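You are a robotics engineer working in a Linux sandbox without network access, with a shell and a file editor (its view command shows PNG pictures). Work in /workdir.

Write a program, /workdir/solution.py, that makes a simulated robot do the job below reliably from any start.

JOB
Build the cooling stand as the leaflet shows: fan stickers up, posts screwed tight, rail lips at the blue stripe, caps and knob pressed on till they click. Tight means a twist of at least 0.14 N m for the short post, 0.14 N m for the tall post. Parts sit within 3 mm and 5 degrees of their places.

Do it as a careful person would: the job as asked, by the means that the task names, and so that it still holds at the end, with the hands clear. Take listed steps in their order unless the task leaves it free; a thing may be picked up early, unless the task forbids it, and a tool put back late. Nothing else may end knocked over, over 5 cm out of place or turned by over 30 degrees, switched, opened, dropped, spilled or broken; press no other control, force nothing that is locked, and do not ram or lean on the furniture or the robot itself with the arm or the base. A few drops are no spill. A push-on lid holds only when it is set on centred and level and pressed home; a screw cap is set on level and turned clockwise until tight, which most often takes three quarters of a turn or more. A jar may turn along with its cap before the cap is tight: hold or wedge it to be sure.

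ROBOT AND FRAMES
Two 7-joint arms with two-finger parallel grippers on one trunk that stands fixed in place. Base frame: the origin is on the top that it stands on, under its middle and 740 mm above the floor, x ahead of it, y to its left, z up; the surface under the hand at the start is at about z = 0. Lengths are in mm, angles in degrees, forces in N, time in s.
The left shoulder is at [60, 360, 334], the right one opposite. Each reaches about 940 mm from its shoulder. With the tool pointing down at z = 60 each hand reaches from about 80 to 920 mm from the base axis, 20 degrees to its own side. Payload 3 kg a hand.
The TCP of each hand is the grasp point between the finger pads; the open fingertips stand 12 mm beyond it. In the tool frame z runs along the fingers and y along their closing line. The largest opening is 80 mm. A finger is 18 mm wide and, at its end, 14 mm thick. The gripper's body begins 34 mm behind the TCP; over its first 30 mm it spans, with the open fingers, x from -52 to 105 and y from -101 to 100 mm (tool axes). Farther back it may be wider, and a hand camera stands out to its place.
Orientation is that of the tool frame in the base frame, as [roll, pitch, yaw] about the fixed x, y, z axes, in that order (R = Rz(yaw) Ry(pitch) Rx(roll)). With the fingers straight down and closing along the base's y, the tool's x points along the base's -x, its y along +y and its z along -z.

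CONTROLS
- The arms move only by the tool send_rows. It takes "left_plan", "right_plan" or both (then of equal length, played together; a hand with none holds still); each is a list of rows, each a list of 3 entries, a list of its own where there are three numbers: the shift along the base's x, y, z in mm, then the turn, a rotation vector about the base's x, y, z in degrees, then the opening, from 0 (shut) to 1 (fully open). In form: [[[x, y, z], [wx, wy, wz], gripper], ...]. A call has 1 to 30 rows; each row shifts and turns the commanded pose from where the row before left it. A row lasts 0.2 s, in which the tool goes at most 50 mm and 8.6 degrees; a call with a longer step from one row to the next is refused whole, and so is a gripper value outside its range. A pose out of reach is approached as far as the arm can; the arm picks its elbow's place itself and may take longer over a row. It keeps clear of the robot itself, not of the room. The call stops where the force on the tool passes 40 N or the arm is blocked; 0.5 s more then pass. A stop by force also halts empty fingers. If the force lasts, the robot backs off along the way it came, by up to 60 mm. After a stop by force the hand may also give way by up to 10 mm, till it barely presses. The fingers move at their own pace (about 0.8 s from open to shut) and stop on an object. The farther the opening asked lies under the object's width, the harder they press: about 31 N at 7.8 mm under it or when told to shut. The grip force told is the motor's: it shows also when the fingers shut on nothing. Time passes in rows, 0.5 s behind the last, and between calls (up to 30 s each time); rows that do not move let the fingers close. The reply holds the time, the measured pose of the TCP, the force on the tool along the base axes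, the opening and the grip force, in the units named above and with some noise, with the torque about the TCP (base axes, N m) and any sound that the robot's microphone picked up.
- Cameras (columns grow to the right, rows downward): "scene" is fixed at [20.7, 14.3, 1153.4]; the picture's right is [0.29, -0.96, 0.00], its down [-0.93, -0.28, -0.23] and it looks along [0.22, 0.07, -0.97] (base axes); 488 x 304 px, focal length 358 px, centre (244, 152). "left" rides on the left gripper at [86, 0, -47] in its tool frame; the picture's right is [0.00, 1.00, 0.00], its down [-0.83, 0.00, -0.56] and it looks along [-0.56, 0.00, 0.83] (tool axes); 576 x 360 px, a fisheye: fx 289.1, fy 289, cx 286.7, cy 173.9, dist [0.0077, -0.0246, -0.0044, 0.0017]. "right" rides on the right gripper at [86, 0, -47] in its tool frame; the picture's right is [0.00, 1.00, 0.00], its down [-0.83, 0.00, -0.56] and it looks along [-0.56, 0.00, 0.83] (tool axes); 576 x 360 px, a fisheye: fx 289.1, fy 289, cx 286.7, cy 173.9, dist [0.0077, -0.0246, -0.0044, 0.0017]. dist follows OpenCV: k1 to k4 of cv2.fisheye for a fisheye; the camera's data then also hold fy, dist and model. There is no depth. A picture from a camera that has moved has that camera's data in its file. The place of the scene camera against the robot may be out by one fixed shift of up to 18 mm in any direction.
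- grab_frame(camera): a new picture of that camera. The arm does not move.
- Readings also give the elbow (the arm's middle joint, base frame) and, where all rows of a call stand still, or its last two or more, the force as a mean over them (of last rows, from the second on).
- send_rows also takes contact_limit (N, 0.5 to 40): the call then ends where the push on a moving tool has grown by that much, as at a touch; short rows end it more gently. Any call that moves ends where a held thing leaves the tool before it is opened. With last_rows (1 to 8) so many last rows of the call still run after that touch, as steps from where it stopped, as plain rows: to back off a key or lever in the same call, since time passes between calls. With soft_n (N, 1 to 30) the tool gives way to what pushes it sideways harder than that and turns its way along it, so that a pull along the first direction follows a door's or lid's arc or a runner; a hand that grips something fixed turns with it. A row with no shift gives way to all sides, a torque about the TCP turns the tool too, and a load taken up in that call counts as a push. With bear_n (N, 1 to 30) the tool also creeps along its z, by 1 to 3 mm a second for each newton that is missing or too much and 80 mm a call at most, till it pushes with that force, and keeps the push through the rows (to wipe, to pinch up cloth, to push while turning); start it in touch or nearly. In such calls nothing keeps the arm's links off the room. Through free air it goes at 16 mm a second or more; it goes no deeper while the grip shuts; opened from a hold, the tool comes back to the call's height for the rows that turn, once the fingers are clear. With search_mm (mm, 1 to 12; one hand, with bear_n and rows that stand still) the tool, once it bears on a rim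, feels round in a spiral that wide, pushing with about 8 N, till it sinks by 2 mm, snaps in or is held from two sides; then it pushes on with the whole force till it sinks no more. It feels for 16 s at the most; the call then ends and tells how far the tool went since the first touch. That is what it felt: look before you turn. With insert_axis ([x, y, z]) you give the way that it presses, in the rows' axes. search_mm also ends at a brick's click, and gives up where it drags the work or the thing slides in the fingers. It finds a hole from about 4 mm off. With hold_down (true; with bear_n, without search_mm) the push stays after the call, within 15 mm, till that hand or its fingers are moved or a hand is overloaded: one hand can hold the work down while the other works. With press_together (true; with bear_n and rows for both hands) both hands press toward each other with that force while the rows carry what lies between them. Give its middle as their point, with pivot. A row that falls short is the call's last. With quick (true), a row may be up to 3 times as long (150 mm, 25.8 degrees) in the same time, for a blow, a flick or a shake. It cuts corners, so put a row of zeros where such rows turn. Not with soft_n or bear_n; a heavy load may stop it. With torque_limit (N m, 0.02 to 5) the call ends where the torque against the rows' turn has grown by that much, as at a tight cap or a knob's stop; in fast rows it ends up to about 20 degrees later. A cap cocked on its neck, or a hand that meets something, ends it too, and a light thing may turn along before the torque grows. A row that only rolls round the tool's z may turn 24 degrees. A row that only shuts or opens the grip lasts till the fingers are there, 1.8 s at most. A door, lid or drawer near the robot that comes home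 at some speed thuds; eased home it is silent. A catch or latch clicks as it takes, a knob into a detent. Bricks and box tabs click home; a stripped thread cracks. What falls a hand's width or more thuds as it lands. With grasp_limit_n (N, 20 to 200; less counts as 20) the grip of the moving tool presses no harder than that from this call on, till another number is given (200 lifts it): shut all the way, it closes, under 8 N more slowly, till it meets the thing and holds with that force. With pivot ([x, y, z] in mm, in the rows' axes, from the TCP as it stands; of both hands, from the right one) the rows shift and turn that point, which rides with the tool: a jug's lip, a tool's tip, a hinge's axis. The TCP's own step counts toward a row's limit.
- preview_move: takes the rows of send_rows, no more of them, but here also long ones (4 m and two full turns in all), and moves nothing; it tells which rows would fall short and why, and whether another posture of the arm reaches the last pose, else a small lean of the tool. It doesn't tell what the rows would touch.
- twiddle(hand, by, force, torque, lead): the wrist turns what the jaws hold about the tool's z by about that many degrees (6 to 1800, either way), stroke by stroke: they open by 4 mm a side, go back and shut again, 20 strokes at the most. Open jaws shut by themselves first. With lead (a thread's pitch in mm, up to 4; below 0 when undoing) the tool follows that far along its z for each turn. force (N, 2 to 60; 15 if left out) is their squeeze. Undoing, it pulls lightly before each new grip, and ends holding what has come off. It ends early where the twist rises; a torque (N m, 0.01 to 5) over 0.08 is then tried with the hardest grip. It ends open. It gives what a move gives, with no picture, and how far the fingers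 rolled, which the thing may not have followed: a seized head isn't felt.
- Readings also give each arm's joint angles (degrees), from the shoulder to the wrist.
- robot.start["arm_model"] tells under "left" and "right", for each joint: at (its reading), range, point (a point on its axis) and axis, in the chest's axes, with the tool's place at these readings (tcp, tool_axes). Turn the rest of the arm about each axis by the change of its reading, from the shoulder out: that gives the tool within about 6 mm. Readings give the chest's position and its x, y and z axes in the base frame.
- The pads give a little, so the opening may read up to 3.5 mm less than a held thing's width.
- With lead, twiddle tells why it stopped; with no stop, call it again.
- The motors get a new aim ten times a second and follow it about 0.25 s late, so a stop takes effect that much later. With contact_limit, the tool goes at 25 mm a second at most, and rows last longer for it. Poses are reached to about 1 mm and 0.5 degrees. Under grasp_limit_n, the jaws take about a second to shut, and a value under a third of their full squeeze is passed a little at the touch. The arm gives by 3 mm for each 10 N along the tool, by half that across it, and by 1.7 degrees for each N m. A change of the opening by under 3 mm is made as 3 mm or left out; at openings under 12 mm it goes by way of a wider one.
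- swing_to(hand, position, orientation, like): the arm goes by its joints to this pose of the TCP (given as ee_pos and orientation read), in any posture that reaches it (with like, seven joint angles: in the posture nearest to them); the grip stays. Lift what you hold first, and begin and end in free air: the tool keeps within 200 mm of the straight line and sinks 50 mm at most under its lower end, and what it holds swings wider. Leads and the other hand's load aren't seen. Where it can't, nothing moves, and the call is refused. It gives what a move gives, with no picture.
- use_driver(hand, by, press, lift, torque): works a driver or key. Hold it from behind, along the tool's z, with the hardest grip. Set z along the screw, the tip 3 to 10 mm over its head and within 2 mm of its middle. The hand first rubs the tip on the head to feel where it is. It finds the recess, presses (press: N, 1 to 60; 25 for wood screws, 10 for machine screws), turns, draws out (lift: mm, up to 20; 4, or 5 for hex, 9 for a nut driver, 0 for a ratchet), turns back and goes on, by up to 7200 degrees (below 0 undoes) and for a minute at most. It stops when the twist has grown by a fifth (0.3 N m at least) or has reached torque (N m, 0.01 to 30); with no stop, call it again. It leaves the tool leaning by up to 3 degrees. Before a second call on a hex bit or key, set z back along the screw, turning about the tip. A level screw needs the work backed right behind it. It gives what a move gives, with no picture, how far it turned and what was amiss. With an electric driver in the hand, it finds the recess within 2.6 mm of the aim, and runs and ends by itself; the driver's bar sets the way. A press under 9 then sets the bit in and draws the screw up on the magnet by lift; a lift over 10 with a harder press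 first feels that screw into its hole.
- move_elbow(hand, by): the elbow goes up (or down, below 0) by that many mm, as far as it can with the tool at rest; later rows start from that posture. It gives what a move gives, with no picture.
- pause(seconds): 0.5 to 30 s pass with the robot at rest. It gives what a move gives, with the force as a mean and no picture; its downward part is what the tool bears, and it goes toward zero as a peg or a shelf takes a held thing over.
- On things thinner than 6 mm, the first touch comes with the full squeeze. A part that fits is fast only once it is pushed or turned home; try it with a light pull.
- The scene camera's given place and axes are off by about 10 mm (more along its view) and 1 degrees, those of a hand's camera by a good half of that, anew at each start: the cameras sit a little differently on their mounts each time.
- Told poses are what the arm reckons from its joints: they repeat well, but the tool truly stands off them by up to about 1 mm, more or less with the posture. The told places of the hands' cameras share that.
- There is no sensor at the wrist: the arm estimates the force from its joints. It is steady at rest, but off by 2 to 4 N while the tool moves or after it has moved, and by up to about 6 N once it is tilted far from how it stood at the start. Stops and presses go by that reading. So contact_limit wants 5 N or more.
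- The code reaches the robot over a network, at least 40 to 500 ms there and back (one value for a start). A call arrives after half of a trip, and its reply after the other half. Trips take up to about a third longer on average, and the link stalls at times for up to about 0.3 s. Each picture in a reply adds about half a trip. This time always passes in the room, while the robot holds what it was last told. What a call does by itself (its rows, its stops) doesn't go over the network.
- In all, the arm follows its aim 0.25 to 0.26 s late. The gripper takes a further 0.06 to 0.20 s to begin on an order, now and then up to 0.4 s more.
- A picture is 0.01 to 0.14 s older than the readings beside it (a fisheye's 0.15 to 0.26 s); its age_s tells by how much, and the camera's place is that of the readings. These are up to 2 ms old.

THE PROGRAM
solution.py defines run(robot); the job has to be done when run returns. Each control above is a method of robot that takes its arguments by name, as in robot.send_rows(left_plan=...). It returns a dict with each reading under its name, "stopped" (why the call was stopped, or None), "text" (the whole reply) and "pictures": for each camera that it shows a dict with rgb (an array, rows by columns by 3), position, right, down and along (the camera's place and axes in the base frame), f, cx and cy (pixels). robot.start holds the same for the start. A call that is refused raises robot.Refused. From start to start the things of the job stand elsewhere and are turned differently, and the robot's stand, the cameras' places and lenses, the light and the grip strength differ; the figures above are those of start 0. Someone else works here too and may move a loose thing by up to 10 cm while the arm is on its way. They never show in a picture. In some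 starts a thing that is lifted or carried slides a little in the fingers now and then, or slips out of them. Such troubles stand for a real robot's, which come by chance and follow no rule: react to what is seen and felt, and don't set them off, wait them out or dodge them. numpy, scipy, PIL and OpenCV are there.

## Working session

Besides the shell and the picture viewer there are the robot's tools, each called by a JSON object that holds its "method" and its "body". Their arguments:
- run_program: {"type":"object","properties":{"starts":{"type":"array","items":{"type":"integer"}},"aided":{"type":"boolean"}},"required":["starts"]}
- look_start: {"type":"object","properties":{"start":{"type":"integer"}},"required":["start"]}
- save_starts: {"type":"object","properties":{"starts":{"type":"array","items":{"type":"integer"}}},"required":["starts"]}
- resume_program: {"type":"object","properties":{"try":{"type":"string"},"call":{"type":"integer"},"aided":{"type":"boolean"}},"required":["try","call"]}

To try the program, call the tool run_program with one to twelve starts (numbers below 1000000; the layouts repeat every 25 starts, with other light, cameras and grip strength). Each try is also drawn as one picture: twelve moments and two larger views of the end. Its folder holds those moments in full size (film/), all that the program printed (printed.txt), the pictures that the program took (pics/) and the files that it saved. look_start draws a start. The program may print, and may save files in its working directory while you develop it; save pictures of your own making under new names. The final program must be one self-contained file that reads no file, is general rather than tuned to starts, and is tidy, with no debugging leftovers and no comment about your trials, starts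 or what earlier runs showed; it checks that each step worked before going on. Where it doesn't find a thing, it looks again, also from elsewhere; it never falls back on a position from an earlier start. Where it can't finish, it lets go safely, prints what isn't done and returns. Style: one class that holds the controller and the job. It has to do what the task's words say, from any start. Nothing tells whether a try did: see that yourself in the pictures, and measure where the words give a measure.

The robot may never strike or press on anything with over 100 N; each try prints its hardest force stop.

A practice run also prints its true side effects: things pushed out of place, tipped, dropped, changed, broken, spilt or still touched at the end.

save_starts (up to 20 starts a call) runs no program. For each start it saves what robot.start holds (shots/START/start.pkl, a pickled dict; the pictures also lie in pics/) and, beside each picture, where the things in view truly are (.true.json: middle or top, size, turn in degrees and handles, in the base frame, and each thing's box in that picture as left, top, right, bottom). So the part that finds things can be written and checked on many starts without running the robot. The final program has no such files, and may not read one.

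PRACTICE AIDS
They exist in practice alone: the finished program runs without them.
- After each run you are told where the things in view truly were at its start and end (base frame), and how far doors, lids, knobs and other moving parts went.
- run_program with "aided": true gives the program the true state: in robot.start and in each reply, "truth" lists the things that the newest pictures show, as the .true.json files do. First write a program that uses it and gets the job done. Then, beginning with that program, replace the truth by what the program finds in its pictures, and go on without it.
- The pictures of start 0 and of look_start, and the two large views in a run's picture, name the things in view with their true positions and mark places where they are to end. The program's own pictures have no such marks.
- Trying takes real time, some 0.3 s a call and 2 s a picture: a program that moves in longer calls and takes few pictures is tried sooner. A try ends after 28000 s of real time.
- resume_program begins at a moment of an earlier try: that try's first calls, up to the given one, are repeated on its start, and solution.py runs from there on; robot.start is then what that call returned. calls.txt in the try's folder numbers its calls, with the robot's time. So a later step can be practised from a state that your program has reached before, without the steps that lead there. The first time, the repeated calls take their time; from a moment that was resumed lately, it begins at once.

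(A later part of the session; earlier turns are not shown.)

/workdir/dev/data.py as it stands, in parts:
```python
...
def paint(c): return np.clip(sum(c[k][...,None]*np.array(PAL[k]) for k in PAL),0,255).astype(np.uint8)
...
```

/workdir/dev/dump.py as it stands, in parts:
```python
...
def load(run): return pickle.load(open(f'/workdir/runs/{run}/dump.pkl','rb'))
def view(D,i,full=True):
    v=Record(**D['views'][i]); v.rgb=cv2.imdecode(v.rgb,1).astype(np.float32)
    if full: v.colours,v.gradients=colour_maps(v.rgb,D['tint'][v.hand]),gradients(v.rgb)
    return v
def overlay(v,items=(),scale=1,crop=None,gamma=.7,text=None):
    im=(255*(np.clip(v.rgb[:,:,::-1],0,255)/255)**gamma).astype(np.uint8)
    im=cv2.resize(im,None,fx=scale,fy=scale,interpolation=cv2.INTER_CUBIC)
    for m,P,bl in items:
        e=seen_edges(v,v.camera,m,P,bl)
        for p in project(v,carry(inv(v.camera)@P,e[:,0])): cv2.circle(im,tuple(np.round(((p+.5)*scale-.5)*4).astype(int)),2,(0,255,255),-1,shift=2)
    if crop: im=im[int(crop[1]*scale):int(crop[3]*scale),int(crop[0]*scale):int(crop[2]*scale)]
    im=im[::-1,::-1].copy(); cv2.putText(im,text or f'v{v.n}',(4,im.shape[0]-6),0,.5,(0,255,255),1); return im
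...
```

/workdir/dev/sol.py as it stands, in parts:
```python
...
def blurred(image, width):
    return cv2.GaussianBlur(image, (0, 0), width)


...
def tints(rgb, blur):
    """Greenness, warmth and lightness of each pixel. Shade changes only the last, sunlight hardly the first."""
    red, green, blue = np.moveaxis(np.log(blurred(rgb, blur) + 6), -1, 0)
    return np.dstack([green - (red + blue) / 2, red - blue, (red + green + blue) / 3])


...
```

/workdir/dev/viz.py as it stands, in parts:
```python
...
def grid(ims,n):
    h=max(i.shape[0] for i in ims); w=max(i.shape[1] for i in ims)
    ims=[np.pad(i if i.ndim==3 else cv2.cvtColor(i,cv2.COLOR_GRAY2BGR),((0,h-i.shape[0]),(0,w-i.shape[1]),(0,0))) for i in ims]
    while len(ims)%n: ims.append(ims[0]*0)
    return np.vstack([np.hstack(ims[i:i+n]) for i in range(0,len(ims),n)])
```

View /workdir/m.png

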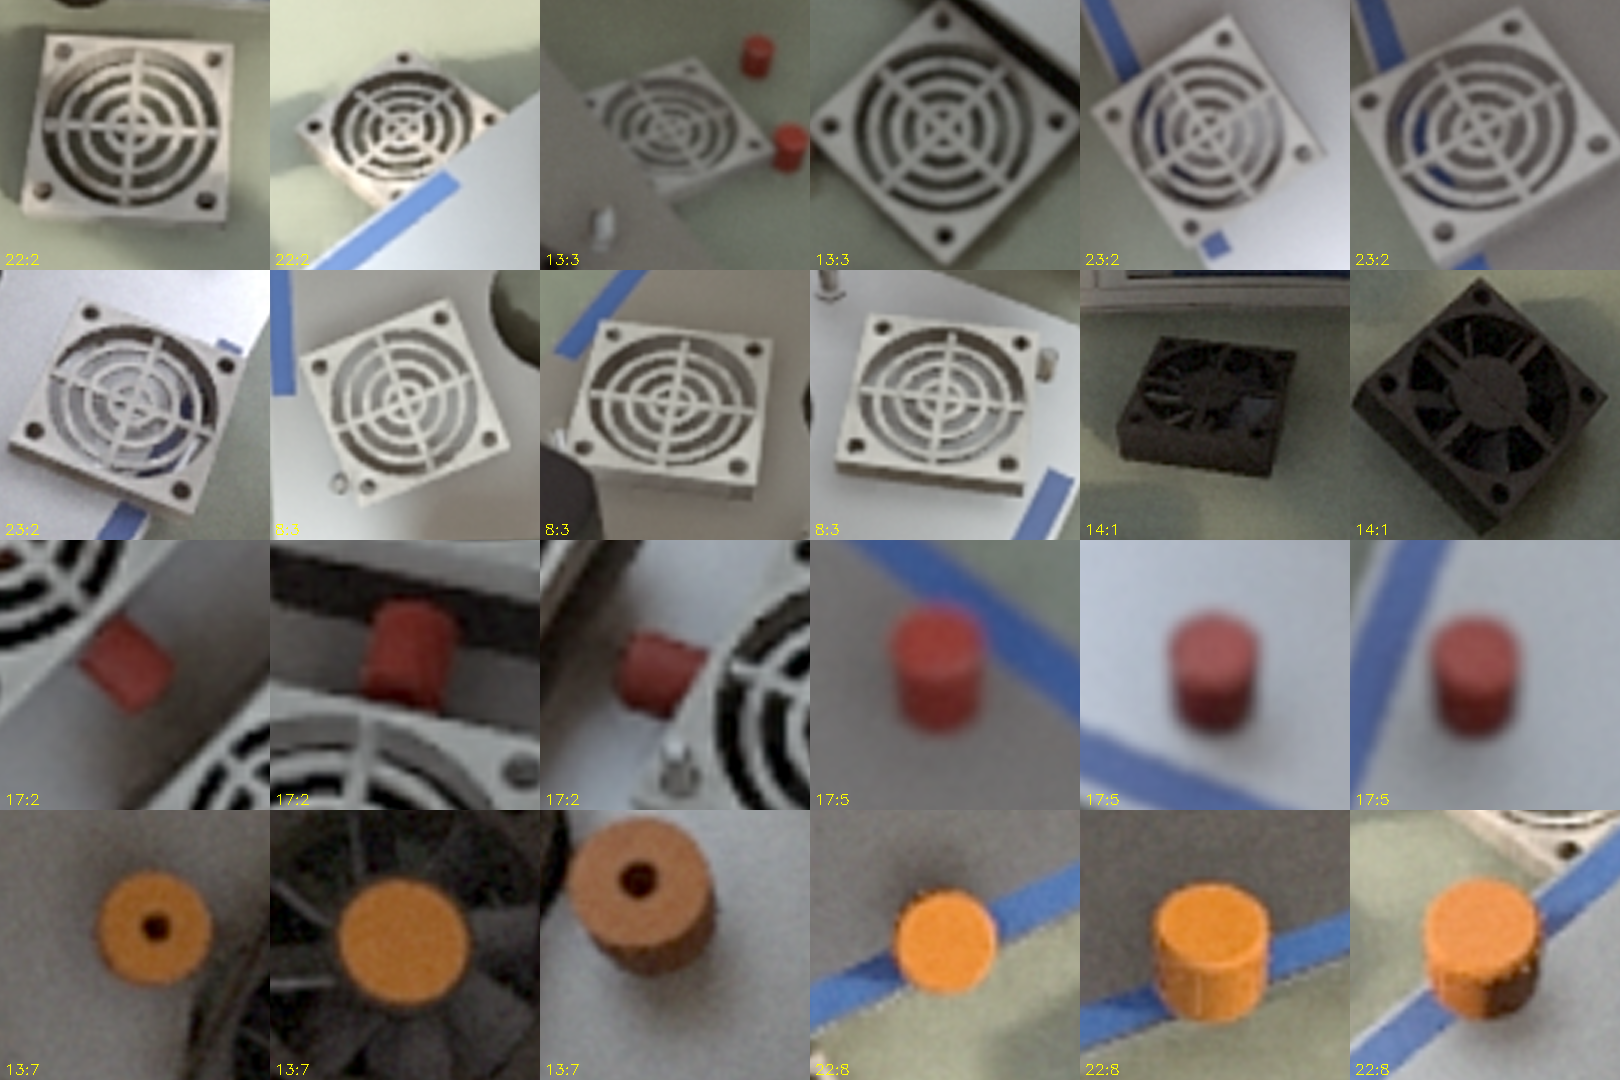

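```bash
cd /workdir && cat > dev/t32.py <<'E'
from dump import *
from data import paint
ims=[]
def grille(v,table):
    L=blurred(v.rgb.min(2),.6); k=cv2.getStructuringElement(cv2.MORPH_ELLIPSE,(9,9))
    hi,lo=cv2.morphologyEx(L,cv2.MORPH_CLOSE,k),cv2.morphologyEx(L,cv2.MORPH_OPEN,k)
    t=(hi-lo)/(hi+.5*np.exp(table[2]))
    t=cv2.morphologyEx(cv2.morphologyEx(t,cv2.MORPH_CLOSE,np.ones((3,3))),cv2.MORPH_OPEN,cv2.getStructuringElement(cv2.MORPH_ELLIPSE,(15,15)))
    return t
for run,i,k in (('23',2,1),('8',3,0),('13',3,1),('22',4,3),('14',4,1),('22',6,1),('16',1,1),('8',5,2),('17',8,1)):
    D=load('019_start'+run); S=D['seeks'][i]; v=view(D,S['first']+k,True); g=grille(v,D['tint'][v.hand])
    f=lambda im: cv2.resize(im,None,fx=.52,fy=.52,interpolation=cv2.INTER_AREA)
    ims+=[f(overlay(v,text=f'{run}:{i}')),f(paint(v.colours)[::-1,::-1]),f(cv2.applyColorMap(np.uint8(np.clip(g/.4,0,1)*255)[::-1,::-1].copy(),cv2.COLORMAP_JET))]
cv2.imwrite('/workdir/m.png',grid(ims,6))
E
python3 dev/t32.py
```

```text
(no output)
```

View /workdir/m.png

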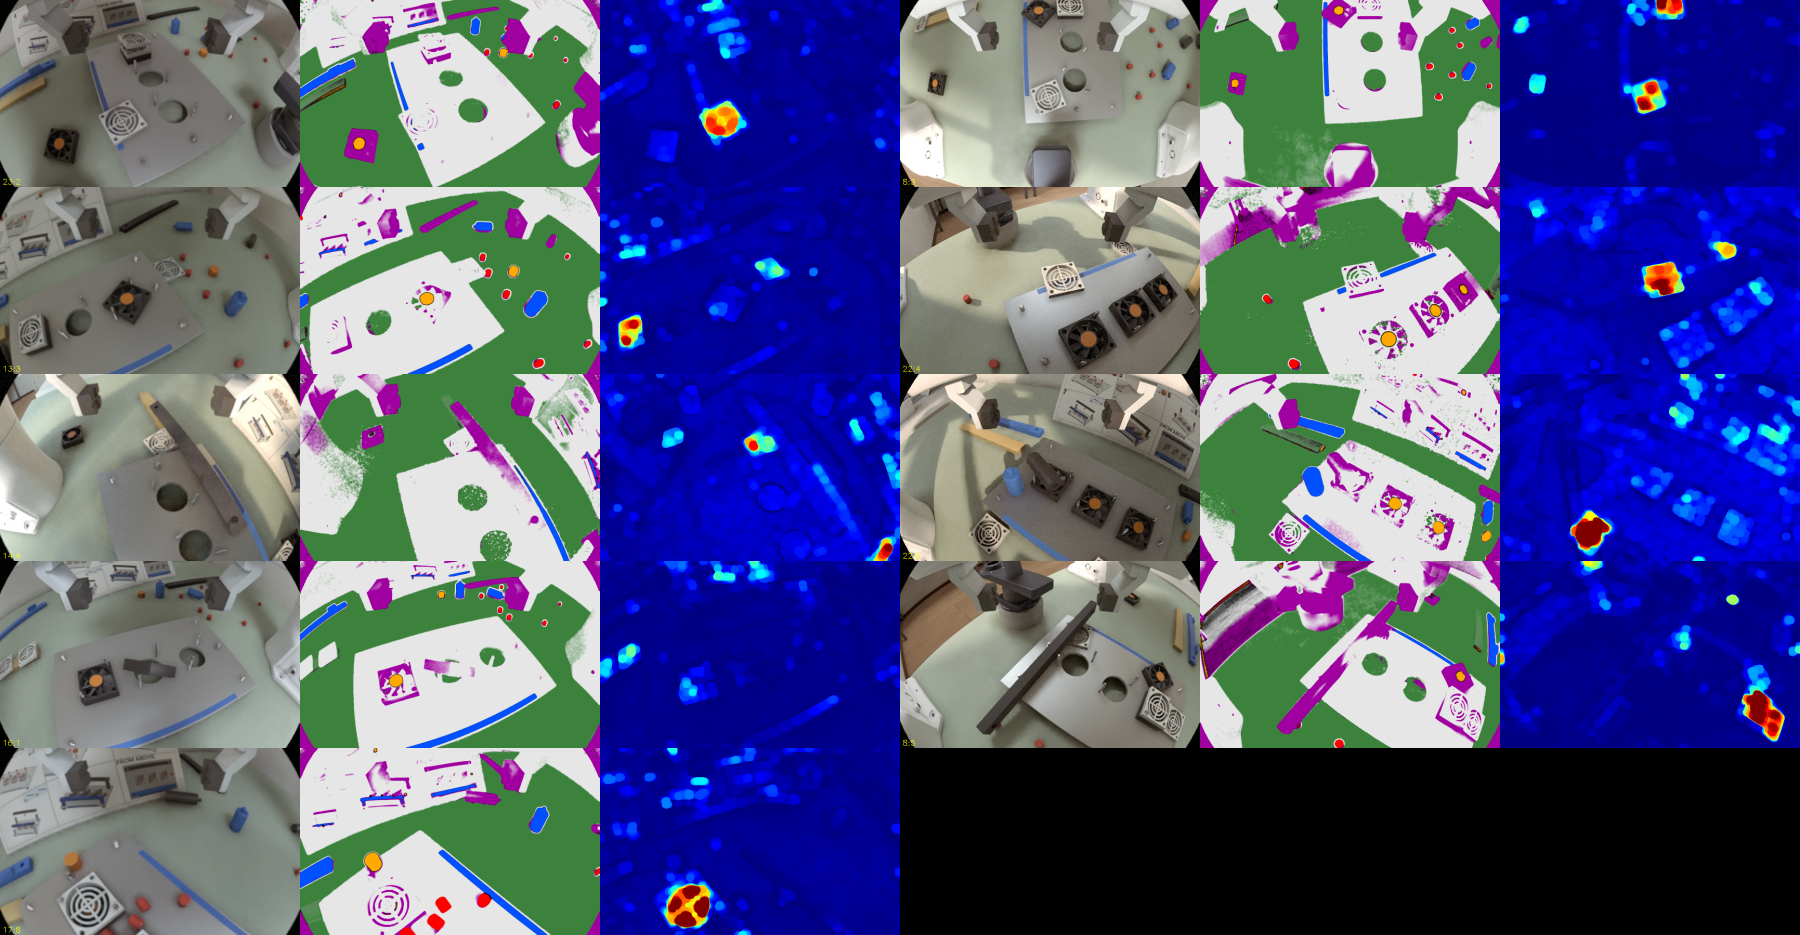

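```bash
cd /workdir && cat > dev/t33.py <<'E'
from dump import *
ims=[]
def shade(v):
    L=tints(v.rgb,.9)[...,2]; s=cv2.resize(blurred(L,2),None,fx=.25,fy=.25,interpolation=cv2.INTER_AREA); s=cv2.medianBlur(s,5)
    c=cv2.morphologyEx(s,cv2.MORPH_CLOSE,cv2.getStructuringElement(cv2.MORPH_ELLIPSE,(25,25)))
    return cv2.resize(c,L.shape[::-1])-L
for run,i,k in (('1',1,1),('13',2,2),('13',6,1),('14',4,0),('14',4,1),('22',6,1),('22',6,3),('16',1,1),('16',1,2),('8',5,2),('17',8,0),('4',1,1),('4',5,1),('23',3,2),('9',1,1)):
    D=load('019_start'+run); S=D['seeks'][i]; v=view(D,S['first']+k,True); g=shade(v)
    f=lambda im: cv2.resize(im,None,fx=.52,fy=.52,interpolation=cv2.INTER_AREA)
    ims+=[f(overlay(v,text=f'{run}:{i}')),f(cv2.applyColorMap(np.uint8(np.clip(g/1.2,0,1)*255)[::-1,::-1].copy(),cv2.COLORMAP_JET))]
cv2.imwrite('/workdir/m.png',grid(ims,6))
E
python3 dev/t33.py
```

```text
(no output)
```

View /workdir/m.png

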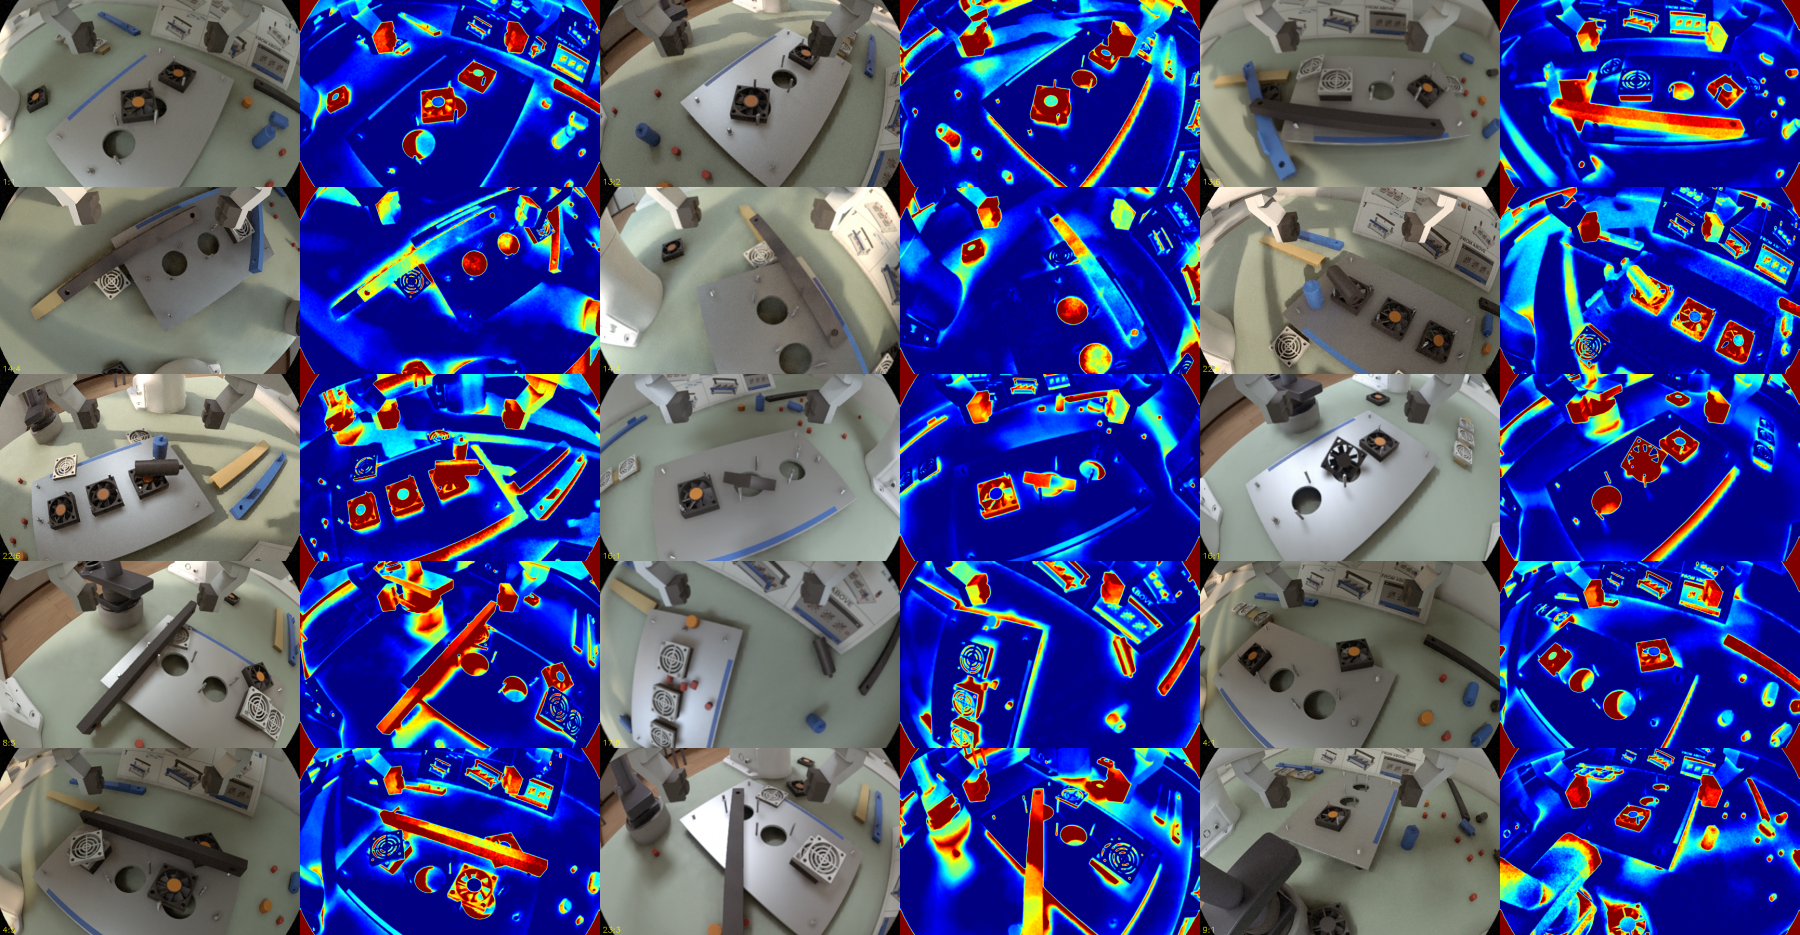

